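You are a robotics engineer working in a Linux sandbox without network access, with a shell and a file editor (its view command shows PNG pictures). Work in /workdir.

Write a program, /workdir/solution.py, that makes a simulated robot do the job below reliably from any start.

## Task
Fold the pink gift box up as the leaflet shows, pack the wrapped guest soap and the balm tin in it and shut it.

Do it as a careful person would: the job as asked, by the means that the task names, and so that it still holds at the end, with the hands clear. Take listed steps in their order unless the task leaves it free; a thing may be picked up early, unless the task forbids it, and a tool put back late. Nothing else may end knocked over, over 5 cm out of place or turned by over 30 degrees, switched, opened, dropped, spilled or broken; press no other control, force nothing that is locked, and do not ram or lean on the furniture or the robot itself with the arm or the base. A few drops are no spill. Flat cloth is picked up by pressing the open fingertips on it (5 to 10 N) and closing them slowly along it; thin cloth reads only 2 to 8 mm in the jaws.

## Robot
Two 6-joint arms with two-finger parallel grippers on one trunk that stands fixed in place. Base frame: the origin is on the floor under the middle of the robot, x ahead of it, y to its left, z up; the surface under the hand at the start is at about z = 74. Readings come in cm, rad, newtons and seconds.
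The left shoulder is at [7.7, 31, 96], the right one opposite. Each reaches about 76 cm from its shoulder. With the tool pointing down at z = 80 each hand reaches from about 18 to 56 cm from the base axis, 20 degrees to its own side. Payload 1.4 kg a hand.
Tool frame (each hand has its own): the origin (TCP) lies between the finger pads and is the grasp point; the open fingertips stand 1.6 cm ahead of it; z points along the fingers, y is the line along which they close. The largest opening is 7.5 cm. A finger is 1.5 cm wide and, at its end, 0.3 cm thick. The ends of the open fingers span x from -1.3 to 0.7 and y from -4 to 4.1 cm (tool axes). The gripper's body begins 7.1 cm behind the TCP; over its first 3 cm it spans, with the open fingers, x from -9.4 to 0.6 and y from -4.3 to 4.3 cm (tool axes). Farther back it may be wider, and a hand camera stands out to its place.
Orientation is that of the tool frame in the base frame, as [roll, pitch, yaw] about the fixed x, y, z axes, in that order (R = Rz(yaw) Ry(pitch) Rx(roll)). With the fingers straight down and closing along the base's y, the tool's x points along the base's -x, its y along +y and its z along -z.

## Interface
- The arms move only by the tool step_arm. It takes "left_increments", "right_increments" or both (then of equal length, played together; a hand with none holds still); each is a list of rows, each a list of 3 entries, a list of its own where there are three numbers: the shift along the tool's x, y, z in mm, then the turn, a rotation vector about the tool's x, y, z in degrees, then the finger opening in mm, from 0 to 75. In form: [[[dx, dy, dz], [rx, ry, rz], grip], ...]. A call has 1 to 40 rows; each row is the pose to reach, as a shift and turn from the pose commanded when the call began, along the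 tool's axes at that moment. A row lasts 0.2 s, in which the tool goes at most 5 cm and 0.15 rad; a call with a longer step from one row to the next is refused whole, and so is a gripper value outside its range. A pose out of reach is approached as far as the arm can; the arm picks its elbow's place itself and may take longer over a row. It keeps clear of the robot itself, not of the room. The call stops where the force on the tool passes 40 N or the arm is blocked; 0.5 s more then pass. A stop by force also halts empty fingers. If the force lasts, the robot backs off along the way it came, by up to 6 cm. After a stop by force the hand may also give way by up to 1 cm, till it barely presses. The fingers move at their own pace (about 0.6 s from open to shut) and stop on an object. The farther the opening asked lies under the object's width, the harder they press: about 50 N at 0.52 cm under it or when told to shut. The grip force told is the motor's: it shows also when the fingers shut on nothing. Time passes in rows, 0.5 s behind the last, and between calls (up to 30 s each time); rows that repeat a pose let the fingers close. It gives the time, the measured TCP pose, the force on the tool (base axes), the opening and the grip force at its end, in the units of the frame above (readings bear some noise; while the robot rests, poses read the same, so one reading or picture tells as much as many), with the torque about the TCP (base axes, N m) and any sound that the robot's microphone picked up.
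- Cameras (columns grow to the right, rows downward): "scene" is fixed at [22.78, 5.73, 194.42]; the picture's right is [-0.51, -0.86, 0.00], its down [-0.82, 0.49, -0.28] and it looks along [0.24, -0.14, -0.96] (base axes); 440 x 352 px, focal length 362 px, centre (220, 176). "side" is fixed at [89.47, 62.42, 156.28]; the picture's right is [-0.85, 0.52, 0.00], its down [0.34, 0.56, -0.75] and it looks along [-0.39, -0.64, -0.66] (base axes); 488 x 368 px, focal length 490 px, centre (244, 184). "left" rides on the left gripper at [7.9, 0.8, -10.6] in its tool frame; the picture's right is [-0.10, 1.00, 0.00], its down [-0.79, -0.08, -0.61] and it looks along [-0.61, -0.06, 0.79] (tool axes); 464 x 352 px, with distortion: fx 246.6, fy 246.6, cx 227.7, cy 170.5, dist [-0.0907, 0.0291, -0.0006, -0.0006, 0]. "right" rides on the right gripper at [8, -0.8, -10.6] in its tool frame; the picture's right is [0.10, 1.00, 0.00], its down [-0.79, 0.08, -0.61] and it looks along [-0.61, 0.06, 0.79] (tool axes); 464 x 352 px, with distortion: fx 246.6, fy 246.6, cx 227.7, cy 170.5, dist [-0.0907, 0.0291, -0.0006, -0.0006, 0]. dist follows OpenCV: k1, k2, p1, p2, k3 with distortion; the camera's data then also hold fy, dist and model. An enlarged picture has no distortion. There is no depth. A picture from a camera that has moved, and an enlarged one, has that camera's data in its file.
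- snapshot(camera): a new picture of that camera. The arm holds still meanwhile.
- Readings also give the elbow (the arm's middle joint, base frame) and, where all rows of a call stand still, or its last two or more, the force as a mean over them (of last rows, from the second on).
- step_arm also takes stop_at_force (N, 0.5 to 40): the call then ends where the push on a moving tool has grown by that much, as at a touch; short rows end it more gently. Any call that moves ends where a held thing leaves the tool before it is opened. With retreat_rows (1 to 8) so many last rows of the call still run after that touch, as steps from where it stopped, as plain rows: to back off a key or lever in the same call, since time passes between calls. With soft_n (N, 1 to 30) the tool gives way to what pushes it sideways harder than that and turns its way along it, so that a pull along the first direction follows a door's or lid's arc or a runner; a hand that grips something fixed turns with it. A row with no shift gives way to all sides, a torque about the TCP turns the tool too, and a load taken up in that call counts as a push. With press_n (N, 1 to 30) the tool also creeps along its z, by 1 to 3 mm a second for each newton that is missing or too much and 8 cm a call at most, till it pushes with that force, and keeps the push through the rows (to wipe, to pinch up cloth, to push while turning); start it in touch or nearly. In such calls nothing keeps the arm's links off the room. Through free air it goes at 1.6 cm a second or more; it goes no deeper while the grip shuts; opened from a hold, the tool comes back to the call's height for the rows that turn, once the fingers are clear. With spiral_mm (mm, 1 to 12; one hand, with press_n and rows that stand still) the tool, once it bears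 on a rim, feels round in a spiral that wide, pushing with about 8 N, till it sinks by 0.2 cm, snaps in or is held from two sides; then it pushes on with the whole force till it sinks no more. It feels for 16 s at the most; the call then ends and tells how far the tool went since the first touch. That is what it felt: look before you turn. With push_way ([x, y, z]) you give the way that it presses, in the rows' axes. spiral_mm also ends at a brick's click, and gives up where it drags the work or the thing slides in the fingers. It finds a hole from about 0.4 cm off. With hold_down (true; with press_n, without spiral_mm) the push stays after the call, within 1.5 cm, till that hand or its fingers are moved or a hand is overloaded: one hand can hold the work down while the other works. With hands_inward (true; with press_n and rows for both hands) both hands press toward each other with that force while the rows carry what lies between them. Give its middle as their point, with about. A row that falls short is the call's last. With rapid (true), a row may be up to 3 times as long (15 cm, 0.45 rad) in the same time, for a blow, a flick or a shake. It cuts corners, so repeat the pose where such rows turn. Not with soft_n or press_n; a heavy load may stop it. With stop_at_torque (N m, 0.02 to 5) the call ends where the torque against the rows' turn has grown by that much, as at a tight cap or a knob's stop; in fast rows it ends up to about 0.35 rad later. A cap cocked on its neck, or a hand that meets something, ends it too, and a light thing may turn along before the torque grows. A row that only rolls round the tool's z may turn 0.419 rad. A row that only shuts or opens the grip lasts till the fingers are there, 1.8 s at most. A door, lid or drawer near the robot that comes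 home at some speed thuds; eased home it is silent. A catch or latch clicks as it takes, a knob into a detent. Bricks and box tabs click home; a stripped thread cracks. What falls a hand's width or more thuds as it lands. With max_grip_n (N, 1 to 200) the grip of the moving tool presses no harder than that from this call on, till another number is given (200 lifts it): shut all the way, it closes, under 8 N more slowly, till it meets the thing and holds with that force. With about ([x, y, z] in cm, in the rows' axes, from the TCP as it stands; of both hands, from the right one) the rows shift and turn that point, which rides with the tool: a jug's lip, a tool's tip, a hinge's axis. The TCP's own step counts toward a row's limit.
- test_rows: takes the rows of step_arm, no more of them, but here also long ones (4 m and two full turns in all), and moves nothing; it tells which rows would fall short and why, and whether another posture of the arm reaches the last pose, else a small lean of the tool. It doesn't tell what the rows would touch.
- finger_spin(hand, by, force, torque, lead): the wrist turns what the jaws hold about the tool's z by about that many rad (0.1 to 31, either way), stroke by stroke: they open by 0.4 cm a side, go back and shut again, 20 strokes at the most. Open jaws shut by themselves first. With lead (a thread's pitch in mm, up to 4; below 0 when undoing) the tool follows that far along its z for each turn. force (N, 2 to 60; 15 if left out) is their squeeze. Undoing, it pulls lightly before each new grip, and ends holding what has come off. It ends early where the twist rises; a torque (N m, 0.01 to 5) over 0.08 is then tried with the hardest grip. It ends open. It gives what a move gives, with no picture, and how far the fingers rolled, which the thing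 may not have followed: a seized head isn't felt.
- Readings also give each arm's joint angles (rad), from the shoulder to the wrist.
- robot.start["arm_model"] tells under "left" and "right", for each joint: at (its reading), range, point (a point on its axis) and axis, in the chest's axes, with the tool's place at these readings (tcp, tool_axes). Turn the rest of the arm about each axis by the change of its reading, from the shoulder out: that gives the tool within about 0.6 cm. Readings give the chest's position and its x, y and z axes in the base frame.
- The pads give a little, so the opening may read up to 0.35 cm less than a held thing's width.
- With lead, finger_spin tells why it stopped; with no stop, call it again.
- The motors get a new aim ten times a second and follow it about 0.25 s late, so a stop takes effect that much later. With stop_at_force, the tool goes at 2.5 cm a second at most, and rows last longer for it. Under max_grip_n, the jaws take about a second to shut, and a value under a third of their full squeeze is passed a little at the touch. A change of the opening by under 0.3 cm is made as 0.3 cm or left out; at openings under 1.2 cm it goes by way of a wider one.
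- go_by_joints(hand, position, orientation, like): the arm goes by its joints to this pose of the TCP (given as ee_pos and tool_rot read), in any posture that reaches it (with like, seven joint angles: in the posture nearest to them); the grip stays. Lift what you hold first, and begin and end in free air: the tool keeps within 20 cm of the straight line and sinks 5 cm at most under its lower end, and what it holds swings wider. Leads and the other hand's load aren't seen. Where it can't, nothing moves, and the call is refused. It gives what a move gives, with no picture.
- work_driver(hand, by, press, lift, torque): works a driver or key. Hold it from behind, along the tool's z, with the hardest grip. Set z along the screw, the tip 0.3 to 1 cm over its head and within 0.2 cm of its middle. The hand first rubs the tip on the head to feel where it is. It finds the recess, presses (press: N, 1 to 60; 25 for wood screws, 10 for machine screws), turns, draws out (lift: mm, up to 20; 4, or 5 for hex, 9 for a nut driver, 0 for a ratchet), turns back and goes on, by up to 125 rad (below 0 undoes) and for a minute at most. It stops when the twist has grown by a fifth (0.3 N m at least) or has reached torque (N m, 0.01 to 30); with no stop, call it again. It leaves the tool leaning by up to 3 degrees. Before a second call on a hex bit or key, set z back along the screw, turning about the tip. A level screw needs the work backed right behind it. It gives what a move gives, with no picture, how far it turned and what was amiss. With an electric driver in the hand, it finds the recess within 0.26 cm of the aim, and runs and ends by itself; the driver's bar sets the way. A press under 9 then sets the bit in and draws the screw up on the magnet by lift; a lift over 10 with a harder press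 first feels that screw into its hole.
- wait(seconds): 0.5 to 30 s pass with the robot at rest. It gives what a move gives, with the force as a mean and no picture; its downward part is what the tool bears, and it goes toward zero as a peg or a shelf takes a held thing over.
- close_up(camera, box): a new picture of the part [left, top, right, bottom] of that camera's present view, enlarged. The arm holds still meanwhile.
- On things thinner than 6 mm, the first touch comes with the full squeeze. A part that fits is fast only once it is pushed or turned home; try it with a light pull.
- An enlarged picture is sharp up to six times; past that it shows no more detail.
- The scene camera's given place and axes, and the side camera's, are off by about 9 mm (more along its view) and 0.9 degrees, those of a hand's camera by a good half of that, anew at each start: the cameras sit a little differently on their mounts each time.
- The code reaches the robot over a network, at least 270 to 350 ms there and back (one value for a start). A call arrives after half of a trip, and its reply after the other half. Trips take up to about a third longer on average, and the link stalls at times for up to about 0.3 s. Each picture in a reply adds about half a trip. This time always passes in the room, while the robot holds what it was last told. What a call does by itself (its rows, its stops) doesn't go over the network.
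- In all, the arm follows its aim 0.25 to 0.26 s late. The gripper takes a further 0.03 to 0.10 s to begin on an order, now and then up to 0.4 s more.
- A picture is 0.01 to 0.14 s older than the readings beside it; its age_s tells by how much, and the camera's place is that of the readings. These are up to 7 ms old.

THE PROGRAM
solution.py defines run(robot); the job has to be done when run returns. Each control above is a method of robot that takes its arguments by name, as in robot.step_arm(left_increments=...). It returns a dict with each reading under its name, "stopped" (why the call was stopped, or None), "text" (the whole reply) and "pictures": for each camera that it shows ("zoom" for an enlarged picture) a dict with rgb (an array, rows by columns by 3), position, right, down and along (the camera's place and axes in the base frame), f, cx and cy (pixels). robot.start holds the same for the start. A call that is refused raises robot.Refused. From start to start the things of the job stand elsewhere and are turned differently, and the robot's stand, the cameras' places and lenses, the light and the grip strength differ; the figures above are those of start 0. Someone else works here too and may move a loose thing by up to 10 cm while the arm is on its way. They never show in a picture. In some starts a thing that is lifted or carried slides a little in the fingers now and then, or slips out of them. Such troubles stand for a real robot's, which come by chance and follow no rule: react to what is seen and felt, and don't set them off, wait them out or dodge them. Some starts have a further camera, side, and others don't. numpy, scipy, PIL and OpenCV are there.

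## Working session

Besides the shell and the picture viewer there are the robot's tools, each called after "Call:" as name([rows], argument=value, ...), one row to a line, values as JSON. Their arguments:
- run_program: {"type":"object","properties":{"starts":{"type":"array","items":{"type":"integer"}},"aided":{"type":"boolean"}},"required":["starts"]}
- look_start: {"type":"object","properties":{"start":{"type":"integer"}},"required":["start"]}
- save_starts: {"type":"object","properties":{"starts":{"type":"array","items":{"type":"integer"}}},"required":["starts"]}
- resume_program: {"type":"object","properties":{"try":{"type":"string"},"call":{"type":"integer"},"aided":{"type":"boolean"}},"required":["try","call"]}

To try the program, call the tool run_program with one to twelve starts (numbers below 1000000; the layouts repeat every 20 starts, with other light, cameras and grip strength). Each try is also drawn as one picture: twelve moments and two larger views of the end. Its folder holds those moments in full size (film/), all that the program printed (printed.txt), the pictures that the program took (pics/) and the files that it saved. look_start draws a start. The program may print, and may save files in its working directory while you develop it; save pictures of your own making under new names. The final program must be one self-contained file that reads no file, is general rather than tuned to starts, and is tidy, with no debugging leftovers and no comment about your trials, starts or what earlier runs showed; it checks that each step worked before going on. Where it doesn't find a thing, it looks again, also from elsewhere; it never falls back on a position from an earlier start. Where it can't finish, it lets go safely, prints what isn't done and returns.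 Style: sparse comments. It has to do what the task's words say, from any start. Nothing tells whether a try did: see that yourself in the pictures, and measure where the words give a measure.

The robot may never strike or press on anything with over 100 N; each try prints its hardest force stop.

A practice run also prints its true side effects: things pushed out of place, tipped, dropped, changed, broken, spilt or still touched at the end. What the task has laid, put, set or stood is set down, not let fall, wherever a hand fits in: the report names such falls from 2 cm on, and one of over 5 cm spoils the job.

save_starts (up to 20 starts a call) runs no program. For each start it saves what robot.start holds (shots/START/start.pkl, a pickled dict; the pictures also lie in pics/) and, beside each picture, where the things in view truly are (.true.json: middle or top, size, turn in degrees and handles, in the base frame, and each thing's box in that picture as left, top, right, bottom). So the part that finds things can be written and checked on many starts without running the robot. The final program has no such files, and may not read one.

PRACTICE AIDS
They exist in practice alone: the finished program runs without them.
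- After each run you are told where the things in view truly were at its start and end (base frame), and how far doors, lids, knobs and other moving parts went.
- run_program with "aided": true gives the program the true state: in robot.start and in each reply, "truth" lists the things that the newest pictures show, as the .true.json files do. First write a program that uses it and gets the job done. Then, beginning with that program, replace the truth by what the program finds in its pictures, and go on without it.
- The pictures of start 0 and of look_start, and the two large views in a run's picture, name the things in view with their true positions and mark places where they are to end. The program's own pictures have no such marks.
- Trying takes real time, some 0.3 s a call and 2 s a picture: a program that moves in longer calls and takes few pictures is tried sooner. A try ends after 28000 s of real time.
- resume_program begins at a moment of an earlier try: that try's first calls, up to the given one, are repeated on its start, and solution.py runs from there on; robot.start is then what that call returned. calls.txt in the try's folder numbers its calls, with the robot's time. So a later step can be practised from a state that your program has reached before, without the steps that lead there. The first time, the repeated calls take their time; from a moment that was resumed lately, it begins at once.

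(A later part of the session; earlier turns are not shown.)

```bash
cd /workdir && cat src/10_geom.py src/20_box.py src/60_moves.py
```

```text
from collections import Counter

import cv2
import numpy as np
from numpy.linalg import inv, norm
from scipy.optimize import least_squares
from scipy.spatial import cKDTree
from scipy.spatial.transform import Rotation

TABLE = 74.0
DOWN = np.diag([-1.0, 1, -1])


class Trouble(Exception):
    """A step could not be done."""


# ---------------------------------------------------------------- geometry

def rmat(w):
    return Rotation.from_rotvec(w).as_matrix()


def rvec(R):
    return Rotation.from_matrix(R).as_rotvec()


def rx(a):
    return rmat(np.radians([a, 0, 0]))


def ry(a):
    return rmat(np.radians([0, a, 0]))


def rz(a):
    return rmat(np.radians([0, 0, a]))


def sin(a):
    return np.sin(np.radians(a))


def cos(a):
    return np.cos(np.radians(a))


def wrap(a):
    return (a + 180) % 360 - 180


def pose(R=np.eye(3), p=(0, 0, 0)):
    T = np.eye(4)
    T[:3, :3], T[:3, 3] = R, p
    return T


def shift(x=0, y=0, z=0):
    return pose(p=(x, y, z))


def nudge(x):
    return pose(rmat(x[3:6]), x[:3])


def twist(T):
    return np.r_[T[:3, 3], rvec(T[:3, :3])]


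def about(point, R):
    return pose(R, point - R @ point)


def apply(T, points):
    return np.asarray(points) @ T[:3, :3].T + T[:3, 3]


def spread(poses, points):
    return points @ np.swapaxes(poses[..., :3, :3], -1, -2) + poses[..., None, :3, 3]


def blend(A, B, t):
    R = A[:3, :3] @ rmat(t * rvec(A[:3, :3].T @ B[:3, :3]))
    return pose(R, (1 - t) * A[:3, 3] + t * B[:3, 3])


def cuboid(xs, ys, zs):
    return np.array([(x, y, z) for x in xs for y in ys for z in zs], float)


# ---------------------------------------------------------------- the box
# Box axes: u toward the lid, v to the left, z up. A state holds the floor's
# x, y and yaw and, under each panel's name, the fold of its crease in degrees.

CARD = 0.3
SIDES = {1: 'L', -1: 'R'}


def make_panels():
    """Each panel's parent, a point on its crease, the crease's axis and its outline in the flat blank."""
    def flip(points, su, sv):
        return [(su * u, sv * v) for u, v in points]

    ear = [(5.95, 8.5), (5.95, 13.25), (6.4, 13.65), (10.7, 13.65), (12.15, 11.1), (12.25, 8.5)]
    wing = [(12.6, 7.7), (12.85, 8.8), (13.5, 10.1), (14.5, 11.4), (15.8, 12.55), (17.3, 13.55),
            (20.5, 13.55), (22.5, 7.7)]
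    outer = [(-5.78, 8.82), (5.78, 8.82), (5.78, 15.63), (-5.78, 15.63)]
    top = [(-5.35, 15.63), (5.35, 15.63), (5.35, 16.32), (-5.35, 16.32)]
    inner = [(-5.35, 16.32), (5.35, 16.32), (5.1, 23.0), (-5.1, 23.0)]
    corner = [(27.4 + 2 * sin(a), 5.3 + 2 * cos(a)) for a in (0, 30, 60, 90)]
    notch = [(-12.45 + 1.05 * sin(a), 1.05 * cos(a)) for a in (0, 45, 90, 135, 180)]
    panels = {
        'floor': (None, (0, 0), (1, 0), [(-5.65, -8.82), (5.65, -8.82), (5.65, 8.82), (-5.65, 8.82)]),
        'front': ('floor', (-5.65, 0), (0, 1), [(-5.65, -8.5), (-5.65, 8.5), (-12.45, 8.5), *notch, (-12.45, -8.5)]),
        'back': ('floor', (5.65, 0), (0, -1), [(5.65, -8.5), (5.65, 8.5), (12.45, 8.5), (12.45, -8.5)]),
        'lid': ('back', (12.45, 0), (0, -1), [(12.45, -7.75), (12.45, 7.75), (23.3, 7.75), (23.3, -7.75)]),
        'tuck': ('lid', (23.3, 0), (0, -1), [(23.3, -7.3), (23.3, 7.3), *corner, *flip(corner, 1, -1)[::-1]])}
    for k, side in SIDES.items():
        panels['front ear' + side] = ('front', (0, 8.5 * k), (k, 0), flip(ear, -1, k))
        panels['back ear' + side] = ('back', (0, 8.5 * k), (k, 0), flip(ear, 1, k))
        panels['wing' + side] = ('lid', (0, 7.7 * k), (k, 0), flip(wing, 1, k))
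        panels['outer' + side] = ('floor', (0, 8.82 * k), (k, 0), flip(outer, 1, k))
        panels['top' + side] = ('outer' + side, (0, 15.63 * k), (k, 0), flip(top, 1, k))
        panels['inner' + side] = ('top' + side, (0, 16.32 * k), (k, 0), flip(inner, 1, k))
    return panels


PANELS = make_panels()
NAMES = list(PANELS)
OUTLINES = [np.c_[p[3], np.zeros(len(p[3]))] for p in PANELS.values()]


def box_axes(state):
    return pose(rz(state['yaw']), (state['x'], state['y'], TABLE))


def panel_frames(state):
    """For each panel, the map from the flat blank to the base frame."""
    frames = {None: box_axes(state) @ shift(z=CARD / 2)}
    for name, (parent, pivot, axis, _) in PANELS.items():
        R = rmat(np.array([*axis, 0.0]) * np.radians(state.get(name, 0)))
        frames[name] = frames[parent] @ about(np.array([*pivot, 0.0]), R)
    return np.array([frames[name] for name in NAMES])


def panel_corners(state):
    return [apply(T, outline) for T, outline in zip(panel_frames(state), OUTLINES)]


def make_rim(spacing=0.5):
    """Points along all outlines and slots: their panels, places and outward normals."""
    rows = []
    for i, outline in enumerate(OUTLINES):
        poly = outline[:, :2]
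        after = np.roll(poly, -1, 0)
        turn = np.sign(np.sum(poly[:, 0] * after[:, 1] - poly[:, 1] * after[:, 0]))
        for a, b in zip(poly, after):
            t = (b - a) / norm(b - a)
            n = max(1, int(norm(b - a) / spacing))
            rows += [[i, *(a + (k + 0.5) / n * (b - a)), turn * t[1], -turn * t[0]] for k in range(n)]
    for u in (-2.93, 2.93):
        for v in (-8.17, 8.17):
            for du in (-0.7, -0.35, 0, 0.35, 0.7):
                rows += [[0, u + du, v + 0.23, 0, -1], [0, u + du, v - 0.23, 0, 1]]
            rows += [[0, u + 1.17, v, -1, 0], [0, u - 1.17, v, 1, 0]]
    rows = np.array(rows)
    return rows[:, 0].astype(int), rows[:, 1:3], rows[:, 3:5]


def half_planes(outline):
    hull = cv2.convexHull(np.float32(outline[:, :2]))[:, 0].astype(float)
    t = np.roll(hull, -1, 0) - hull
    n = np.c_[t[:, 1], -t[:, 0]] / norm(t, axis=1)[:, None]
    n *= np.sign(np.sum(n * (hull - hull.mean(0)), 1))[:, None]
    return n, np.sum(n * hull, 1)


RIM_PANEL, RIM_UV, RIM_OUT = make_rim()
BOUNDS = [half_planes(outline) for outline in OUTLINES]


# ---------------------------------------------------------------- the moves that fold a crease

MOMENT = {'front': 29, 'back': 29, 'lid': 26, 'tuck': 25, 'ear': 11, 'wing': 17, 'outer': 20, 'top': 18, 'inner': 18}


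def moment(name):
    """The moment in N cm that keeps a crease folding."""
    return MOMENT[name.split()[-1].rstrip('LR')]


def rest_after(angle):
    """Where a crease comes to rest that has been folded this far."""
    return np.interp(angle, (15, 26, 45, 110, 126, 142, 153, 180), (0, 6, 18, 53, 63, 79, 92, 120))


def on_panel(state, name, u, v):
    """Axes on a panel's outer face, with z pointing through the card."""
    return panel_frames(state)[NAMES.index(name)] @ shift(u, v, -CARD / 2)


def poke(state, name, uv, force=0.0, off=0.0, down=0.0):
    """A way that puts the shut fingertips on a panel's outer face, or so far off it; down bends the push downward."""
    T = on_panel(state, name, *uv)
    point, push = apply(T, (0, 0, -0.3 - off)), T[:3, 2] - down * UP
    return Way(any_turn(point), [state], 0, [(force * push / (push @ T[:3, 2]), point)])


def reloading(now, angle):
    """The share of the full moment that it takes to bring a crease from its rest to this angle."""
    return min(1, 0.1 + (angle - now) / (15 + 0.75 * abs(now)))


def push_ways(state, name, spots, angles, sway=0.0):
    """Pushes a standing flap through the given angles and lets it come back; the finger slides between two spots."""
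    _, pivot, axis, _ = PANELS[name]
    now, top = state.get(name, 0), angles[-1]
    rest = rest_after(top)

    def way(angle, load=0.0, off=0.0):
        u, v = (np.interp(angle, (0, 75), values) for values in zip(*spots))
        lever = abs(axis[0] * (v - pivot[1]) - axis[1] * (u - pivot[0]))
        folds = {**state, name: angle, 'lid': state.get('lid', 0) + sway * load * cos(angle)}
        return poke(folds, name, (u, v), load * moment(name) / lever, off)

    ways = [way(now, off=1.2), way(now)] + [way(a, reloading(now, a)) for a in angles if a > now + 5]
    return ways + [way(rest + t * (top - rest), t) for t in (0.6, 0.25, 0)] + [way(rest, off=1.5)]


def ear_ways(state, name):
    j, k = -1 if 'front' in name else 1, 1 if name[-1] == 'L' else -1
    return push_ways(state, name, [(8.4 * j, 12.3 * k), (7.5 * j, 12.3 * k)], (0, 25, 50, 75, 100, 120, 140, 160))


def wing_ways(state, k):
    return push_ways(state, 'wing' + SIDES[k], [(17.8, 12.1 * k)] * 2, (25, 50, 75, 100, 120, 140, 158, 174), 5)


def wall_ways(state, name, v):
    """Pushes a raised wall over, presses it nearly flat on the floor and lets it come back."""
    now, back = state[name], name == 'back'

    def way(angle, torque=0.0, off=0.0):
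        lever = np.interp(angle, (100, 130), (6.3, 7.2) if back else (4.8, 5.9))
        return poke({**state, name: angle}, name, ((5.65 + lever) * (1 if back else -1), v), torque / lever, off,
                    np.interp(angle, (125, 141), (0, 0.8)))

    over = [way(now, off=1.2), way(now)]
    over += [way(a, 0.9 * reloading(now, a) * moment(name)) for a in (60, 75, 90, 105, 118, 130) if a > now + 5]
    flat = [way(150, 100), way(156, 140), way(158, 165), way(150, 70)] if back else [way(148, 80), way(150, 100), way(146, 55)]
    return over + [way(141, 55)], flat + [way(138, 20), way(120, 9), way(100, 2), way(88), way(88, off=1.5)]


EDGES = {'front': ('front', (-12.45, 0), 180, 6.8, {}),
         'back': ('tuck', (29.4, 0), 0, 23.75, {'lid': 11, 'tuck': 4}),
         'outerL': ('innerL', (0, 23), 90, 14.2, {'topL': 7, 'innerL': 6}),
         'outerR': ('innerR', (0, -23), -90, 14.2, {'topR': 7, 'innerR': 6})}


def raise_ways(state, name, v=0.0, top=100.0):
    """Gets a finger under the edge of a flap that lies on the table, lifts the flap and lets it come back."""
    panel, uv, outward, lever, give = EDGES[name]
    uv, weight = np.add(uv, (0, v)), moment(name) / lever
    level = (on_panel({**state, name: 0}, panel, *uv) @ pose(rz(outward)))[:3, :3]

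    def way(angle, out, tilts, inward=0.0, up=0.0, leans=(0,), rise=0.0):
        load, grip = max(0, up / weight), np.interp(angle, (20, 45), (7.2, 3.2))
        folds = {**state, name: angle, **{key: state.get(key, 0) + load * a for key, a in give.items()}}
        E = on_panel(folds, panel, *uv) @ pose(rz(outward))
        point = apply(E, (out, 0, 0.05)) + rise * UP
        turns = [(flip, lean, tilt) for flip in (-1, 1) for lean in leans for tilt in np.atleast_1d(tilts)]
        poses = [pose(level @ rx(lean) @ ry(tilt) @ rz(90 * flip) @ DOWN, point) @ shift(y=flip * grip / 2)
                 for flip, lean, tilt in turns]
        return Way(poses, [folds if angle > 10 else {**folds, name: -5}], grip,
                   [(E[:3, :3] @ (-inward, 0, up), point)], 20, [0.001 * (abs(lean) - tilt) for _, lean, tilt in turns])

    free, some, steep = range(-40, 41, 10), (-10, 0, 10), (55,) if name == 'front' else (46, 54)
    grab, slant = 3.0 + 0.85 * weight, 4.0
    seat = [way(0, 1.5, slant), way(0, 1.5, slant, 0, -2.5), way(0, 1, slant, 2, -2.5), way(0, -0.3, slant, grab, -2.5)]
    if lever * sin(state[name]) > 0.6:
        ways = [way(0, 2.5, steep, leans=some, rise=2)] + [way(0, out, steep, push, -1.5, some) for out, push in ((2, 0), (-0.4, 2.5))]
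    else:
        ways = [way(0, 1.5, slant, rise=2), *seat, way(0, -0.4, 22, grab, -2), way(0, -0.4, 40, grab, -2), way(0, -0.2, 40, 0, -1),
                way(0, 1.5, 36, rise=0.4), way(0, 1.5, 20, rise=0.4), *seat]
        ways += [way(0, -0.4, tilts, grab, -2, some) for tilts in (22, 38, steep)]
    ways += [way(4, -1.2, steep, grab + 0.4 * weight, weight / 2, some)]
    rest = rest_after(top)
    for a in np.arange(20, top + 1, 20):
        ways.append(way(a, -1.8, steep if a < 30 else (38, 46, 54), 0.7 * weight * max(0, 1.3 - a / 60), weight, free))
    ways += [way((top + rest) / 2, -1.8, (38, 46, 54), 0, weight / 2, free),
             way(rest - 3, -1.8, (30, 38, 46, 54), leans=free), way(rest - 3, 1.5, (30, 38, 46, 54), leans=free)]
    ways[-1].states = ways[-2].states = [{**state, name: rest}]
    return ways


def hold_way(states, spots, force):
    """Presses the box down at one of the spots."""
    poses = np.concatenate([any_turn(apply(box_axes(states[0]), spot)) for spot in spots])
    return Way(poses, states, 0, [(-force * UP, None)])


def floor_spots(us, vs):
    return cuboid(us, vs, (CARD,))


def drag_ways(states, uv):
    """Slides the flat blank through these places with a fingertip pressed on it."""
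    points = [apply(box_axes(state), (*uv, CARD)) for state in states]
    upright = TURNS[:, 2, 2] < -cos(40)

    def way(i, rise=0.0, force=0 * UP):
        poses = any_turn(points[i] + rise * UP)[upright]
        digging = np.maximum(0, poses[:, :2, 2] @ force[:2])
        return Way(poses, [states[i]], 0, [(force, None)], 12, digging + 0.2 * poses[:, 2, 2])

    ways = [way(0, 2), way(0), way(0, 0, -4 * UP)]
    ways += [way(i, 0, 2.2 * d / (norm(d) + 0.1) - 4 * UP) for i, d in enumerate(np.diff(points, axis=0), 1)]
    return ways + [way(-1), way(-1, 3)]


def wall_grips(state, v, depth=2.0):
    """Hand poses that pinch the front wall from above."""
    T = on_panel(state, 'front', -12.45 + depth, v) @ shift(z=CARD / 2)
    return np.array([T @ pose(ry(90) @ rz(90) @ ry(lean) @ rz(spin)) for lean in range(-45, 46, 15) for spin in (0, 180)])


def pinch_way(states, vs, force):
    """Holds the box down by its front wall and keeps that upright."""
    poses = np.concatenate([wall_grips({**states[0], 'front': 92}, v, 2.5) for v in vs])
    return Way(poses, [{**state, 'front': 92} for state in states], 2.5, [(-force * UP, None)])


def upright_ways(state, k):
    """Stands the back wall up by a push on the wing."""
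    now = state['back']
    angles = [(now, 1.5), *((a, 0) for a in np.linspace(now, 99, 4)), (93, 0), (87, 0), (87, 1.5)]
    return [poke({**state, 'back': a}, 'wing' + SIDES[k], (18.0, 10.0 * k), 0, off) for a, off in angles]


def roll_ways(state, k):
    """Rolls a raised side over its ears: one finger turns the inner wall down, the other backs the outer wall."""
    outer, top, inner = (name + SIDES[k] for name in ('outer', 'top', 'inner'))
    B = box_axes(state) @ pose(rz(90 * k))
    level, crease = B[:3, :3], apply(B, (8.82, 0, 0))

    def way(wall, fold, tilt, load=0.0, off=0.0):
        folds = {**state, outer: wall, top: min(90, 0.8 * fold), inner: fold - min(90, 0.8 * fold)}
        T = on_panel(folds, inner, -0.8, k * np.interp(fold, (0, 90), (19.6, 20.6)))
        point, force = apply(T, (0, 0, -off)), load * T[:3, 2]
        grip = min(7.0, (9.0 - apply(inv(B), point)[0]) / cos(tilt)) if fold > 30 else np.interp(wall, (45, 90), (1, 6.5))
        backing = max(0, 26 + np.cross(point - crease, force) @ level[:, 1]) / 6.5 * (fold > 60 and load > 0)
        poses = [pose(level @ ry(tilt) @ rx(lean) @ rz(90 * flip) @ DOWN, point) @ shift(y=-flip * grip / 2)
                 for flip in (-1, 1) for lean in k * np.arange(-40, 1, 8)]
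        return Way(poses, [folds if fold < 30 else {**state, outer: 0}], grip,
                   [(force, point), (-backing * level[:, 0], crease + 6.5 * UP)], 25 if fold > 0 or off == 0 else 180)

    now = state[outer]
    ways = [way(now, 0, 62, 0, 1.8), way(now, 0, 62), way((now + 90) / 2, 3, 62, 1), way(90, 10, 62, 2.5)]
    ways += [way(90, fold, tilt, 4.2) for fold, tilt in ((45, 55), (70, 40), (95, 25), (115, 12), (135, 4), (150, 0), (162, 0))]
    return ways + [astride(state, k, 2.7, 8)]


def astride(state, k, height, turn=28):
    """Puts the fingers to either side of a rolled wall."""
    B = box_axes(state) @ pose(rz(90 * k), (-0.8, 8.5 * k, height))
    poses = [B @ pose(rx(lean) @ rz(90 * flip) @ DOWN) for flip in (-1, 1) for lean in k * np.arange(-40, 1, 8)]
    return Way(poses, [{**state, **{name + SIDES[k]: 90 for name in ('outer', 'top', 'inner')}}], 1.6, turn=turn)


def strip_way(state, k):
    """Presses on the top of a rolled wall."""
    B = box_axes(state)
    poses = any_turn(apply(B, (-0.5, 8.3 * k, 7.25)))
    return Way(poses, [state], 0, [(-30 * UP, None)], extra=0.3 * (1 - abs(poses[:, :3, 0] @ B[:3, 1])))


def rim_spots(k):
    return cuboid((-2, 0, 2), (8.45 * k,), (7.1,))


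def brush(state, v, facing, force=0.0, slope=0.0, off=0.0):
    """Sets the side of the shut fingers against the tuck's edge; it faces, and pushes, so many degrees downward."""
    B = box_axes(state)[:3, :3]
    ends, roots = cuboid((0.6, -0.6), (-0.3, 0.3), (0,)), cuboid((0.6, -3.8), (-1.6, 1.6), (-5,))
    normal, push = (B @ ry(a)[:, 0] for a in (facing, slope))
    point = on_panel(state, 'tuck', 29.4, v)[:3, 3] - off * normal
    marks, ridges = ((TURNS @ rows.T).transpose(0, 2, 1) for rows in (0.6 * ends + 0.4 * roots, roots - ends))
    first = np.arange(len(TURNS)), np.argmax(marks @ normal, 1)
    ridge = ridges[first] @ B
    miss = abs(np.degrees(np.arctan2(ridge[:, 0], ridge[:, 2])) - facing)
    good = (miss < 8) & (abs(ridge[:, 1]) < 0.7 * ridge[:, 2])
    poses = [pose(R, point - mark) for R, mark in zip(TURNS[good], marks[first][good])]
    return Way(poses, [{**state, 'tuck': state['tuck'] + 20}], 0, [(force * push, point)], 15, 0.01 * miss[good])


def tuck_ways(state, v):
    """Brings the tuck down on the front wall, bends it over that wall and folds it on while the lid comes back up."""
    def way(lid, tuck, *push, **off):
        return brush({**state, 'lid': lid, 'tuck': tuck, 'wingL': 90, 'wingR': 90}, v, *push, **off)

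    lid, tuck = state['lid'], state.get('tuck', 0)
    ways = [way(lid, tuck, 35, off=1.5), way(lid, tuck, 35)]
    ways += [way(a, tuck + 3, 35, 2.5, 125 - a) for a in (60, 75, 86) if a > lid + 5]
    ways += [way(88, 18, 35, 6.2, 48), way(87, 36, 30, 6, 25), way(84, 56, 20, 5.3, 5), way(78, 76, 12, 4.6, 2),
             way(66, 89, 10, 4.4, 6), way(54, 94, 10, 4.4, 10), way(45, 102, 12, 4.4, 14)]
    return ways + [way(45, 85, 15, 2.2, 15), way(47, 60, 20), way(47, 50, 20, off=1.5)]


def tuck_in_ways(state, v, tilt=28):
    """One finger folds the creased tuck under the lid; the other presses the lid down till the box is shut."""
    level = box_axes(state)[:3, :3] @ rz(180)
    across = level @ ry(tilt) @ (-1, 0, 0)

    def way(lid, tuck, push=0.0, press=0.0, grip=None, off=0.0, holding=True):
        folds = {**state, 'lid': lid, 'tuck': tuck, 'wingL': 90, 'wingR': 90}
        T, top = on_panel(folds, 'tuck', 27.3, v), on_panel(folds, 'lid', 20.3, v)
        low = apply(T, (0, 0, -0.15 - off)) if holding else apply(top, (0, 0, -0.1 - off)) - grip * across
        grip = grip or (top[:3, 3] - low) @ top[:3, 2] / (across @ top[:3, 2])
        poses = [pose(level @ ry(tilt) @ rx(lean) @ rz(90 * flip) @ DOWN, low + grip / 2 * across)
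                 for flip in (-1, 1) for lean in range(-40, 41, 8)]
        return Way(poses, [folds], grip, [(push * T[:3, 2], low), (press * top[:3, 2], low + grip * across)], 12)

    lid, tuck = state['lid'], state['tuck']
    ways = [way(lid, tuck, grip=6, off=1.5), way(lid, tuck, grip=6), way(52, 72, 2.4, 0, 6), way(52, 88, 4.2, 0, 6),
            way(52, 102, 5.8, 0, 6), way(52, 114, 6.2, 0, 5.5), way(54, 115, 6.2, 1.5), way(60, 114, 6, 3), way(66, 111, 5, 4)]
    return ways + [way(lid, 95, 0, press, 7, off, False)
                   for lid, press, off in ((68, 4, 0), (80, 7, 0), (91, 10, 0), (93, 13, 0), (89, 1, 0), (88, 0, 2))]


def lid_ways(state):
    """Presses the lid home."""
    angles = [(state['lid'], 0, 1.5), (state['lid'], 0, 0), (76, 4, 0), (84, 6, 0), (92, 9, 0), (93, 12, 0), (90, 2, 0), (88, 0, 0), (88, 0, 2)]
    return [poke({**state, 'lid': a, 'tuck': 95}, 'lid', (21.8, 0), force, off, 0.5) for a, force, off in angles]


def lower_ways(state, v):
    """Brings the lid down by its tuck, wings inside, so that it stays half shut."""
    def way(lid, force=0.0, off=0.0):
        return poke({**state, 'lid': lid, 'tuck': state.get('tuck', 0) + 2 * force, 'wingL': 90, 'wingR': 90},
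                    'tuck', (28.1, v), force, off)

    now = state.get('lid', 0)
    ways = [way(now, off=1.5), way(now)] + [way(a, 1.8) for a in (15, 30, 45, 60, 75, 87) if a > now + 7]
    return ways + [way(70, 0.6), way(52), way(50, off=1.5)]


# ---------------------------------------------------------------- the gifts
# A gift's pose lies at the middle of its underside, with x along its length.

class Gift:
    def __init__(self, name, size, berth, turns):
        self.name, self.size, self.berth, self.turns = name, np.array(size), berth, turns
        self.pose = None

    def corners(self):
        return apply(self.pose, cuboid((-0.5, 0.5), (-0.5, 0.5), (0, 1)) * self.size)

    def picks(self):
        """Hand poses that grip it where it lies, for each of the grips."""
        return np.array([self.pose @ pose(rz(turn)) for turn in self.turns])[None] @ GRIPS[:, None]

    def places(self, state):
        """Hand poses that hold it in its berth in the box, for each of the grips."""
        turns = range(0, 360, 90) if len(self.turns) == 2 else self.turns
        return np.array([box_axes(state) @ pose(rz(turn), (*self.berth, CARD)) for turn in turns])[None] @ GRIPS[:, None]


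TILTS = cuboid(range(-36, 37, 6), (-10, -5, 0, 5, 10), (0,))
GRIPS = np.array([pose(rx(roll) @ ry(lean) @ DOWN, (0, 0, 0.4 + 0.6 * sin(abs(lean)) + 2.5 * sin(abs(roll))))
                  for lean, roll, _ in TILTS])
GRIP_COST = 0.3 * (TILTS[:, 0] / 36) ** 2 + 0.6 * (TILTS[:, 1] / 10) ** 2


def ferry(pick, place, state):
    """Hand poses that take a gift low over the table, over the box's wall and above its berth."""
    B = box_axes(state)
    start, end = (apply(inv(B), T[:3, 3]) for T in (pick, place))
    stops = [start, end]
    if start[0] > -6 and (abs(start[:2]) > (6, 9)).any():
        stops.insert(1, np.array([-1.5, 21 * np.sign(start[1]), 0]))
    points = np.concatenate([np.linspace(a, b, 7)[1:] for a, b in zip(stops, stops[1:])])
    points = np.r_[[start], points]
    beside = norm(np.maximum(abs(points[:, :2]) - (5.8, 9), 0), axis=1)
    points[:, 2] = end[2] + np.interp(beside, (6, 11), (8.6, 3.6))
    turn = np.degrees(rvec(place[:3, :3] @ pick[:3, :3].T)[2])
    return np.array([pose(rz(turn * min(1, i / 6)) @ pick[:3, :3], p) for i, p in enumerate(apply(B, points))])
```

```bash
cd /workdir && cat src/40_arm.py src/55_plan.py; sed -n 1,110p src/50_rig.py
```

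```text
# ---------------------------------------------------------------- the arms
# A hand's pose is that of the tool's axes at the middle of the fingertips.

TIP = shift(z=1.6)
BEAM = cuboid((-6, 16), (-43, 43), (82, 89.3))
SHOULDER = cuboid((0, 12), (25, 35), (89, 103))
BALL = cuboid((-1, 0, 1), (-1, 0, 1), (-1, 0, 1))
BALL = BALL[BALL.any(1)] / norm(BALL[BALL.any(1)], axis=1)[:, None]

# Errors of an arm: joint zeros, sag under weight, base shift and tilt, camera shift and turn.
USUAL_ERROR = np.r_[np.zeros(6), 0.001, 0.001, 0.005, 0.011, np.zeros(11)]
ERROR_SPREAD = np.r_[[0.02] * 6, 0.003, 0.003, 0.01, 0.01, [0.4] * 3, [0.005] * 2, [0.8] * 3, [0.012] * 3]
JOINT_STIFFNESS = np.array([80, 80, 80, 10, 10, 10.0])
MOST_GIVE = 0.29


class Step:
    """A hand's pose, its opening in cm (None: as before), and the force and torque (N cm) that it should exert."""

    def __init__(self, pose, grip=None, force=(0, 0, 0), torque=(0, 0, 0)):
        self.pose, self.grip, self.force, self.torque = pose, grip, np.array(force, float), np.array(torque, float)

    def toward(self, other, t):
        return Step(blend(self.pose, other.pose, t), self.grip + t * (other.grip - self.grip),
                    self.force + t * (other.force - self.force), self.torque + t * (other.torque - self.torque))

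    def push(self, force, point):
        """The same step with a further force, exerted at that point."""
        return Step(self.pose, self.grip, self.force + force, self.torque + np.cross(point - self.pose[:3, 3], force))

    def placed(self, T):
        return Step(T @ self.pose, self.grip, T[:3, :3] @ self.force, T[:3, :3] @ self.torque)


def hand_hulls(width):
    """Convex parts of a hand in its own axes: fingers, body, motor, stalk and camera."""
    parts = []
    for k in (-1, 1):
        rings = [cuboid((x, 0.6), (k * width / 2, k * (width / 2 + thick)), (z,))
                 for z, x, thick in ((0, -0.6, 0.3), (-5, -3.8, 1.6), (-8.7, -8.5, 2.2))]
        parts += [np.r_[rings[0], rings[1]], np.r_[rings[1], rings[2]]]
    return parts + [cuboid((-9.4, 0.6), (-4.3, 4.3), (-8.7, -12)), cuboid((-8, -0.8), (-3.6, 3.6), (-12, -19)),
                    cuboid((0, 8), (-1.3, 1.3), (-11.5, -14)), cuboid((6.5, 11), (-2.6, 2.6), (-11, -15.5))]


def hand_balls(width):
    """Balls that fill a hand, as rows of x, y, z and radius in its own axes."""
    balls = []
    for z in (-0.15, -0.9, -1.7, -2.7, -3.8, -5, -6.3, -7.6):
        r, x = (np.interp(-z, (0, 5, 8.7), values) for values in ((0.15, 0.8, 1.1), (-0.6, -3.8, -8.5)))
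        balls += [(x, k * (width / 2 + r), z, r) for x in np.linspace(x + r, 0.6 - r, 2 + int(-z / 2.6)) for k in (-1, 1)]
    balls += [(*p, 1.8) for p in cuboid((-7.8, -4.4, -1), (-2.7, 0, 2.7), (-10.4,))]
    balls += [(x, 0, -12.6, 1.3) for x in (1.5, 3.5, 5.5)]
    return np.array(balls + [(8.7, 0, -13, 2.3), (-4.4, 0, -14, 3.8), (-4.4, 0, -18.2, 4)])


class Arm:
    """An arm's kinematics, its errors, its readings and the pose it was last told."""

    def __init__(self, start, name):
        self.name, self.side = name, 1 if name == 'left' else -1
        model = start['arm_model'][name]
        chest = pose(np.array(start['chest axes']).T, start['chest position'])
        self.live = [i for i, axis in enumerate(model['axis']) if any(axis)]
        self.zero, self.range = np.array(model['at'])[self.live], np.array(model['range'])[self.live]
        self.points = apply(chest, np.array(model['point'])[self.live])
        axes = np.array(model['axis'])[self.live] @ chest[:3, :3].T
        self.axes = axes / norm(axes, axis=1)[:, None]
        self.skews = np.cross(np.eye(3), self.axes[:, None])
        self.home = chest @ pose(Rotation.from_matrix(np.array(model['tool_axes']).T).as_matrix(), model['tcp'])
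        T, p, _ = self.chain(np.radians([0, 0, 90, 0, 90, 0]))
        self.shoulder, self.offset = np.r_[p[0, :2], p[1, 2]], p[1, 0] - p[0, 0]
        self.upper, self.fore, self.neck = norm(p[2] - p[1]), norm(p[3] - p[2]), p[4, 0] - p[3, 0]
        self.crook = np.arctan2(p[3, 2] - p[2, 2], p[3, 0] - p[2, 0])
        self.wrist = apply(inv(T @ TIP), p[3] + (self.neck, 0, 0))
        self.error = USUAL_ERROR.copy()
        self.note(start)
        self.mount = inv(self.read) @ camera_pose(start['pictures'][name])
        self.aim, self.step = self.read, Step(self.now(), self.width)

    def note(self, reply):
        self.q = np.array(reply[self.name + '_joint angles'])[self.live]
        self.read = pose(Rotation.from_euler('xyz', reply[self.name + '_tool_rot']).as_matrix(),
                         reply[self.name + '_ee_pos'])
        self.width, self.force = reply[self.name + '_width'], np.array(reply[self.name + '_wrist_force'])

    def chain(self, q):
        """The tool's pose and each joint's point and axis, for one set of joint angles or many."""
        angles = (q - self.zero)[..., None, None]
        R = np.eye(3) + np.sin(angles) * self.skews + (1 - np.cos(angles)) * (self.skews @ self.skews)
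        links = np.zeros(q.shape + (4, 4))
        links[..., :3, :3], links[..., 3, 3] = R, 1
        links[..., :3, 3] = self.points - (R @ self.points[..., None])[..., 0]
        for j in range(1, 6):
            links[..., j, :, :] = links[..., j - 1, :, :] @ links[..., j, :, :]
        points = (links[..., :3, :3] @ self.points[..., None])[..., 0] + links[..., :3, 3]
        return links[..., 5, :, :] @ self.home, points, (links[..., :3, :3] @ self.axes[..., None])[..., 0]

    def balls(self, poses, width):
        """Centres and radii of balls that fill the hand and the forearm at these poses."""
        hand, q = hand_balls(width), self.joints(poses)[0]
        centres = spread(poses, hand[:, :3])
        swing, slope = -self.side * q[:, 0], np.cumsum(q[:, 1:4], 1)

        def toward(angle):
            return np.c_[np.sin(angle) * np.cos(swing), np.sin(angle) * np.sin(swing), np.cos(angle)]

        elbow = self.shoulder + self.offset * toward(0 * swing + np.pi / 2) + self.upper * toward(slope[:, 0])
        elbow += 4 * toward(slope[:, 1] - np.pi / 2)
        wrist, motor = centres[:, -1] - self.neck * toward(slope[:, 2]), centres[:, -1] + 6.3 * toward(slope[:, 2] - np.pi / 2)
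        links = [motor, (motor + wrist) / 2] + [wrist + t * (elbow - wrist) for t in np.linspace(0, 1, 7)]
        return np.concatenate([centres, np.stack(links, 1)], 1), np.r_[hand[:, 3], 4.2, 3.5, [4.5] * 7]

    def joints(self, poses):
        """Joint angles for hand poses, and the room left to the limits in rad (below 0: out of reach)."""
        R = poses[..., :3, :3]
        w = poses[..., :3, 3] + R @ self.wrist - self.shoulder
        swing = np.arctan2(w[..., 1], w[..., 0])
        c, s = np.cos(swing)[..., None], np.sin(swing)[..., None]
        ahead, aside = c * R[..., 0, :] + s * R[..., 1, :], c * R[..., 1, :] - s * R[..., 0, :]
        pitch = np.arctan2(-R[..., 2, 2], ahead[..., 2])
        pitch = np.where(pitch < -np.pi / 2, pitch + 2 * np.pi, pitch)
        r = np.hypot(w[..., 0], w[..., 1]) - self.offset - self.neck * np.cos(pitch)
        z = w[..., 2] + self.neck * np.sin(pitch)
        span = np.hypot(r, z)
        bend = np.arccos(np.clip((span ** 2 - self.upper ** 2 - self.fore ** 2) / (2 * self.upper * self.fore), -1, 1))
        lean = np.arctan2(r, z) - np.arctan2(self.fore * np.sin(bend), self.upper + self.fore * np.cos(bend))
        q = np.stack([-self.side * swing, lean, bend + self.crook, pitch - lean - bend - self.crook + np.pi / 2,
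                      np.pi / 2 + self.side * np.arcsin(np.clip(aside[..., 2], -1, 1)),
                      self.side * np.arctan2(-aside[..., 0], aside[..., 1])], -1)
        room = np.minimum(q - self.range[:, 0], self.range[:, 1] - q).min(-1)
        return q, np.minimum(room, (self.upper + self.fore - 0.5 - span) / 10)

    def loads(self, q):
        """Rough torques of the arm's own weight on its joints, but for the first and the last."""
        T, p, axes = self.chain(q)
        hand = spread(T, np.array([[-4.35, 0, -9]]))
        centres = np.concatenate([(p[..., 1:3, :] + p[..., 2:4, :]) / 2, p[..., 4:, :], hand], -2)
        borne = np.triu(np.ones((4, 5))) * (1.3, 1.0, 0.45, 0.4, 0.7)
        levers = borne @ centres - borne.sum(1)[:, None] * p[..., 1:5, :]
        return np.sum(np.cross(levers, (0, 0, -0.0981)) * axes[..., 1:5, :], -1)

    def sag(self, q, error, loads=None):
        """How far the joints truly are from their readings."""
        loads = self.loads(q) if loads is None else loads
        return error[:6] + (error[6:10] * loads) @ np.eye(6)[1:5]

    def base(self, error):
        return shift(*error[10:13]) @ about(self.shoulder, rmat([*error[13:15], 0]))

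    def true_tool(self, q, error, loads=None):
        return self.base(error) @ self.chain(q + self.sag(q, error, loads))[0]

    def now(self):
        """Where the hand truly is."""
        return self.true_tool(self.q, self.error) @ inv(self.chain(self.q)[0]) @ self.read @ TIP

    def camera(self):
        return self.now() @ inv(TIP) @ self.mount @ nudge(self.error[15:])

    def give(self, q, force, torque):
        """How far the joints yield under a load at the fingertips, and how far that turns the hand."""
        T, points, axes = self.chain(q)
        give = (np.cross(axes, (T @ TIP)[..., None, :3, 3] - points) @ force + axes @ torque) / 100 / JOINT_STIFFNESS
        return give, norm((give[..., None] * axes).sum(-2), axis=-1)

    def told(self, poses, force, torque):
        """The hand poses to command so that the hand truly comes to these, exerting that force and torque."""
        q = self.joints(inv(self.base(self.error)) @ poses)[0]
        q = q - self.sag(q, self.error)
        give, turn = self.give(q, force, torque)
        give /= np.maximum(1, turn / MOST_GIVE)[..., None]
        return self.chain(q + give)[0] @ inv(self.true_tool(q, self.error)) @ poses

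    def order(self, step):
        return self.told(step.pose, step.force, step.torque) @ inv(TIP)

    def forget_aim(self):
        self.aim, self.step = self.read, Step(self.now(), self.step.grip)

    def hulls(self, own_view=False):
        T = self.now()
        parts = [apply(T, part) for part in hand_hulls(self.width)]
        if own_view:
            return parts[:5]
        _, p, axes = self.chain(self.q)
        crook = p[2] - 4 * np.cross(axes[2], p[3] - p[2]) / self.fore
        p = [p[1], p[2], crook, p[3], apply(T, self.wrist), p[4] + (p[4] - apply(T, self.wrist)) / 4]
        return parts + [np.r_[a + 5.5 * BALL, b + 5.5 * BALL] for a, b in zip(p, p[1:])]


# ---------------------------------------------------------------- choosing hand poses
# Each kind of room is scored so that 1 is ample and 0 is none.

UP = np.array([0, 0, 1.0])
TURNS = np.array([rz(azimuth) @ ry(-tilt) @ rz(spin - azimuth) @ DOWN
                  for tilt, n in ((0, 1), (12, 6), (24, 12), (36, 16), (48, 20), (60, 24), (72, 24))
                  for azimuth in np.arange(n) * 360 / n for spin in range(0, 360, 18)])


def any_turn(point):
    poses = np.tile(shift(*point), (len(TURNS), 1, 1))
    poses[:, :3, :3] = TURNS
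    return poses


def card_gap(points, state):
    columns = np.ascontiguousarray(points.reshape(-1, 3).T, np.float32)
    square = np.full(columns.shape[1], np.inf, np.float32)
    for T, (normals, limits) in zip(inv(panel_frames(state)), BOUNDS):
        planes = np.float32(np.r_[T[2:3], normals @ T[:2] - limits[:, None] * T[3]])
        beyond = planes[:, :3] @ columns + planes[:, 3:]
        square = np.minimum(square, beyond[0] ** 2 + beyond[1:].max(0).clip(0) ** 2)
    return np.sqrt(square).reshape(points.shape[:-1]) - CARD / 2


def block_gap(points, block):
    middle, half = block.mean(0), np.ptp(block, axis=0) / 2
    return np.sqrt(sum((abs(points[..., i] - middle[i]) - half[i]).clip(0) ** 2 for i in range(3)))


def robot_room(arm, poses, grip, others):
    """The room that each pose leaves to the joints' limits, to the robot's trunk and to other things."""
    centres, radii = arm.balls(poses, grip)
    mirrored = np.concatenate([centres[..., :1], abs(centres[..., 1:2]), centres[..., 2:]], -1)
    trunk = np.minimum(block_gap(mirrored, BEAM), block_gap(mirrored, SHOULDER)) - radii
    things = np.full(len(poses), 2.0)
    if others is not None:
        sizes = np.ceil(others[:, 3] / 0.5) * 0.5
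        distance = np.min([cKDTree(others[sizes == size, :3]).query(centres, distance_upper_bound=size + 10)[0] - size
                           for size in np.unique(sizes)], 0)
        things = np.minimum(((distance - radii).min(1) - 0.5) / 2.5, 2)
    things = np.minimum(things, (arm.table.gap(centres) - radii).min(1) / 2)
    return np.array([arm.joints(poses)[1] / 0.25, (trunk.min(1) - 0.5) / 3, things])


def rooms(arm, poses, grip, states, others=None, spare=0.0, force=0 * UP):
    """As robot_room, and also the room to the card and the table."""
    room = robot_room(arm, arm.told(poses, force, 0 * UP), grip, others)
    if norm(force) > 1:
        room = np.minimum(room, robot_room(arm, poses, grip, others))
        room[0] = np.minimum(room[0], (0.36 - arm.give(arm.joints(poses)[0], force, 0 * UP)[1]) / 0.1)
    centres, radii = arm.balls(poses, grip)
    hand = hand_balls(grip)
    behind = np.r_[-hand[:, 2], [20] * (len(radii) - len(hand))]
    gap = np.min([centres[..., 2] - TABLE] + [card_gap(centres, state) for state in states], 0) - radii
    card = (gap + 0.3) / (np.clip(0.15 * behind, 0.2, 1.5) + spare)
    return np.r_[room, [card[:, (behind > 1.2) | (spare > 0)].min(1)]]


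def strain(room):
    return np.exp(-3 * np.clip(room, -3, 1.3)).sum(0)


class Way:
    """A stage of a motion: the poses that would do, the box's states meanwhile, the opening and the pushes."""

    def __init__(self, poses, states, grip=0.0, pushes=(), turn=28.0, extra=0.0):
        self.poses, self.states, self.grip, self.pushes, self.turn = np.array(poses), states, grip, pushes, turn
        self.force = sum((force for force, _ in pushes), 0 * UP)
        self.extra = extra + 0.01 * norm(np.cross(self.poses[:, :3, 2], self.force), axis=1)

    def step(self, T):
        step = Step(T, self.grip)
        for force, point in self.pushes:
            step = step.push(force, T[:3, 3] if point is None else point)
        return step


def choose(arm, ways, others=None):
    """The steps through the ways that leave the most room, and the least room of each kind at each of them."""
    stages = []
    for way in ways:
        room = arm.joints(way.poses)[1]
        keep = (room > 0.03) | (len(room) < 100) | (room == room.max())
        poses, room = way.poses[keep], rooms(arm, way.poses[keep], way.grip, way.states, others, force=way.force)
        total, link = strain(room) + way.extra[keep], None
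        if stages:
            before, _, so_far, _ = stages[-1]
            trace = before[:, :3, :3].reshape(-1, 9) @ poses[:, :3, :3].reshape(-1, 9).T
            angle = np.degrees(np.arccos(np.clip((trace - 1) / 2, -1, 1)))
            sums = so_far[:, None] + 0.003 * angle + 0.1 * np.maximum(angle - way.turn, 0) ** 2
            total, link = total + sums.min(0), sums.argmin(0)
        stages.append((poses, room, total, link))
    i, steps, report = np.argmin(total), [], []
    for way, (poses, room, _, link) in zip(ways[::-1], stages[::-1]):
        steps.insert(0, way.step(poses[i]))
        report.insert(0, room[:, i])
        i = None if link is None else link[i]
    return steps, np.array(report)


def swept(arm, steps):
    """The balls of an arm at all these steps, thinned out."""
    balls = []
    for step in steps:
        centres, radii = arm.balls(np.array([step.pose, arm.told(step.pose, step.force, step.torque)]), step.grip)
        balls += [np.c_[c, radii] for c in centres]
    balls = np.concatenate(balls)
    return balls[np.unique(np.round(balls / (1.5, 1.5, 1.5, 0.7)), axis=0, return_index=True)[1]]


def crossings(paths, grip, state):
    """Whether the fingers pass through the card anywhere along each of these rows of poses."""
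    balls = hand_balls(grip)
    points, crossed = spread(paths, balls[balls[:, 2] > -6, :3]), np.zeros(len(paths), bool)
    for T, (normals, limits) in zip(panel_frames(state), BOUNDS):
        local = (points - T[:3, 3]) @ T[:3, :3]
        a, b = local[:, :-1], local[:, 1:]
        at = np.nonzero(a[..., 2] * b[..., 2] < 0)
        met = a[at] + (b[at] - a[at]) * (a[at][:, 2] / (a[at][:, 2] - b[at][:, 2]))[:, None]
        crossed[at[0][(met[:, :2] @ normals.T - limits).max(1) < 0.4]] = True
    return crossed


def way_out(arm, T, grip, state, others):
    """Poses that lead from T into open air on two straight lines, with the most room."""
    if rooms(arm, T[None], grip, [state], others, 4.0)[2:].min() > 1:
        return [T]
    moves = np.r_[BALL[BALL[:, 2] >= 0], [-T[:3, 2]], 0.6 * BALL[BALL[:, 2] >= 0] - T[:3, 2]]
    moves /= norm(moves, axis=1)[:, None]
    best = [(0.0, [T])]
    for length in 3, 6.5:
        paths = np.array([[shift(*t * length * move) @ way[-1] for t in (0, 0.3, 0.6, 1)] for _, way in best for move in moves])
        room = rooms(arm, paths[:, 1:].reshape(-1, 4, 4), grip, [state], others, length / 4)
        cost = (strain(room) + 5 * (room[0] < 0.2)).reshape(-1, 3) @ (1, 1, 2) + 20 * crossings(paths, grip, state)
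        cost += np.repeat([cost for cost, _ in best], len(moves)) - 0.03 * np.tile(moves @ (UP - T[:3, 2]), len(best))
        best = [(cost[i], best[i // len(moves)][1] + [paths[i, -1]]) for i in np.argsort(cost)[:3]]
    return best[0][1]


def route(arm, start, goal, grip, state, others):
    """Poses that lead through the air from one step to another."""
    leave, arrive = (way_out(arm, step.pose, step.grip, state, others) for step in (start, goal))
    qa, qb = arm.joints(leave[-1])[0], arm.joints(arrive[-1])[0]
    t = np.linspace(0, 1, 17)[1:-1, None]
    random, bends, best = np.random.default_rng(0), np.zeros((1, 2, 6)), None
    for scatter in (0.5, 0.4, 0.25, 0.15, 0.1):
        qs = qa + t * (qb - qa) + bends[:, :1] * np.sin(np.pi * t) + bends[:, 1:] * np.sin(2 * np.pi * t)
        poses = arm.chain(np.clip(qs, arm.range[:, 0] + 0.15, arm.range[:, 1] - 0.15).reshape(-1, 6))[0] @ TIP
        room = rooms(arm, poses, grip, [state], others, 1.5)
        room, poses = room.reshape(4, len(bends), -1), poses.reshape(len(bends), -1, 4, 4)
        room[0] *= 3
        room[3, crossings(poses, grip, state), 0] = -0.5
        i = np.argmin(strain(room).sum(1) + 0.2 * (bends ** 2).sum((1, 2)))
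        best, least = poses[i], room[1:, i].min()
        if least > 0.75:
            break
        bends = bends[i] + scatter * random.normal(size=(40, 2, 6)) * (np.arange(40) > 0)[:, None, None] * [[1], [0.4]]
    if least < 0.2:
        raise Trouble('no free way was found for the %s arm' % arm.name)
    return leave, list(best), arrive[::-1]


def watch_step(arm, points, state, others, scene_eye, heading, slope=42):
    """A step from which the hand's camera sees the points, and that leaves the scene camera's view of them free."""
    centre = (points.min(0) + points.max(0)) / 2
    ideal = 15 + 1.25 * norm(points - centre, axis=1).max()
    eye = inv(TIP) @ arm.mount
    sight = eye[:3, :3] @ (0, -sin(14), cos(14))
    miss = np.degrees(np.arccos(np.clip(TURNS @ sight @ (rz(heading) @ ry(slope))[:, 0], -1, 1)))
    near, distances = np.argsort(miss)[:500], ideal * np.array([0.8, 1, 1.2])
    poses = np.concatenate([any_turn(centre)[near] @ shift(*-(eye[:3, 3] + d * sight)) for d in distances])
    cost = np.tile((miss[near] / 35) ** 2, 3) + np.repeat([0.2, 0, 0.15], len(near))
    keep = np.argsort(cost + 10 * np.maximum(0, 0.2 - arm.joints(poses)[1]))[:300]
    poses, cost = poses[keep], cost[keep]
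    centres, radii = arm.balls(poses, 7.5)
    rays = points[::1 + len(points) // 24] - scene_eye
    rays /= norm(rays, axis=1)[:, None]
    aside = np.sum((centres - scene_eye) ** 2, -1)[..., None] - ((centres - scene_eye) @ rays.T) ** 2
    hidden = (aside < (radii[:, None] + 1.5) ** 2).any(1).mean(1)
    return Step(poses[np.argmin(cost + 3 * hidden + 4 * strain(rooms(arm, poses, 7.5, [state], others, 4.0)))], 7.5)


def hand_points(width):
    parts = hand_hulls(width)
    return np.concatenate([np.unique((p[:, None] + p[None]).reshape(-1, 3) / 2, axis=0) for p in parts])


HAND = hand_points(7.5)


def beam_gap(poses):
    """The room between hands at these poses and the beam or the shoulders on it."""
    points = np.einsum('...ij,nj->...ni', poses[..., :3, :3], HAND) + poses[..., None, :3, 3]
    points[..., 1] = abs(points[..., 1])
    return np.min([norm(np.maximum(0, np.maximum(block.min(0) - points, points - block.max(0))), axis=-1).min(-1)
                   for block in (BEAM, SHOULDER)], 0)


def row_count(A, B, pace, turn):
    way = twist(inv(A) @ B)
    return max(norm(way[:3]) / pace, np.degrees(norm(way[3:])) / turn)


def lowest(T):
    return apply(T, HAND)[:, 2].min() - TABLE


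class Rig:
    """Moves the arms and takes pictures, allowing for the errors of arms and cameras."""

    def __init__(self, robot):
        self.robot = robot
        self.left, self.right = self.arms = Arm(robot.start, 'left'), Arm(robot.start, 'right')
        scene = robot.start['pictures']['scene']
        self.scene_picture, self.scene_pose = scene, camera_pose(scene)
        self.heard = self.stopped = ''

    def other(self, arm):
        return self.right if arm is self.left else self.left

    def play(self, rows, free=False, **options):
        """Runs a row of steps with each arm; False if the motion was cut short."""
        orders = {arm: [(arm.aim, arm.step.grip)] for arm in rows}
        for i in range(max(len(steps) for steps in rows.values())):
            steps = {arm: r[min(i, len(r) - 1)] for arm, r in rows.items()}
            ends = {arm: (orders[arm][-1][0], arm.order(step)) for arm, step in steps.items()}
            count = int(max(row_count(*e, 4.7, 8.2) for e in ends.values())) + 1
            for arm, step in steps.items():
                orders[arm] += [(blend(*ends[arm], (n + 1) / count), step.grip) for n in range(count)]
                arm.step = step
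        for first in range(1, len(orders[arm]), 40):
            arguments = dict(options)
            for arm, all_rows in orders.items():
                part = all_rows[first:first + 40]
                ways = [(twist(inv(arm.aim) @ T), grip) for T, grip in part]
                arguments[arm.name + '_increments'] = [
                    [(10 * w[:3]).tolist(), np.degrees(w[3:]).tolist(), float(np.clip(10 * grip, 0, 75))]
                    for w, grip in ways]
                arm.aim = part[-1][0]
            reply = self.robot.step_arm(**arguments)
            self.heard, self.stopped = self.heard + reply['text'], reply['stopped'] or ''
            for arm in self.arms:
                arm.note(reply)
            if reply['stopped'] or 'out of reach' in reply['text']:
                for arm in orders:
                    arm.forget_aim()
                return False
        for arm in orders if free else ():
            arm.aim = blend(arm.aim, arm.read, 0.6)
        return True

    def move(self, paths, pace=2.0, turn=6.0, hold=1, **options):
        """Takes each hand through its steps on straight lines, in time with the other hand."""
        rows = {arm: [arm.step] for arm in paths}
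        for i in range(max(len(path) for path in paths.values())):
            legs = {}
            for arm, path in paths.items():
                a, b = rows[arm][-1], path[min(i, len(path) - 1)]
                legs[arm] = a, Step(b.pose, a.grip if b.grip is None else b.grip, b.force, b.torque)
            count = int(max(max(row_count(a.pose, b.pose, pace, turn), norm(a.force - b.force) / 2.5)
                            for a, b in legs.values())) + 1
            for arm, (a, b) in legs.items():
                rows[arm] += [a.toward(b, (n + 1) / count) for n in range(count)]
        return self.play({arm: r[1:] + r[-1:] * hold for arm, r in rows.items()}, **options)

    def route(self, arm, goal, clear):
        """Poses that lead through the air to the goal, with the hand that high over the table on the way."""
        def raised(T, height):
            best = T
            for rise in np.arange(1, height - lowest(T) + 1):
                for back in range(12):
                    inward = (arm.shoulder - T[:3, 3]) * (1, 1, 0)
                    higher = shift(*(inward / norm(inward) * back + (0, 0, rise))) @ T
                    if arm.joints(higher)[1] > 0.02:
                        best = higher
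                        break
            return best

        start = arm.step.pose
        for height in np.arange(clear, 36, 3):
            a, b = raised(start, height), raised(goal, height)
            qa, qb = arm.joints(a)[0], arm.joints(b)[0]
            across = [arm.chain(qa + t * (qb - qa))[0] @ TIP for t in np.linspace(0, 1, 9)[1:-1]]
            ends = min(beam_gap(start), beam_gap(goal), 2.5)
            if beam_gap(np.array(across)).min() >= ends and min(map(lowest, across)) > clear - 2:
                break
        return [a, *across, b, goal]

    def travel(self, goals, clear=10.0):
        """Brings each hand to its step by way of the given height."""
        for _ in range(2):
            rows = {}
```

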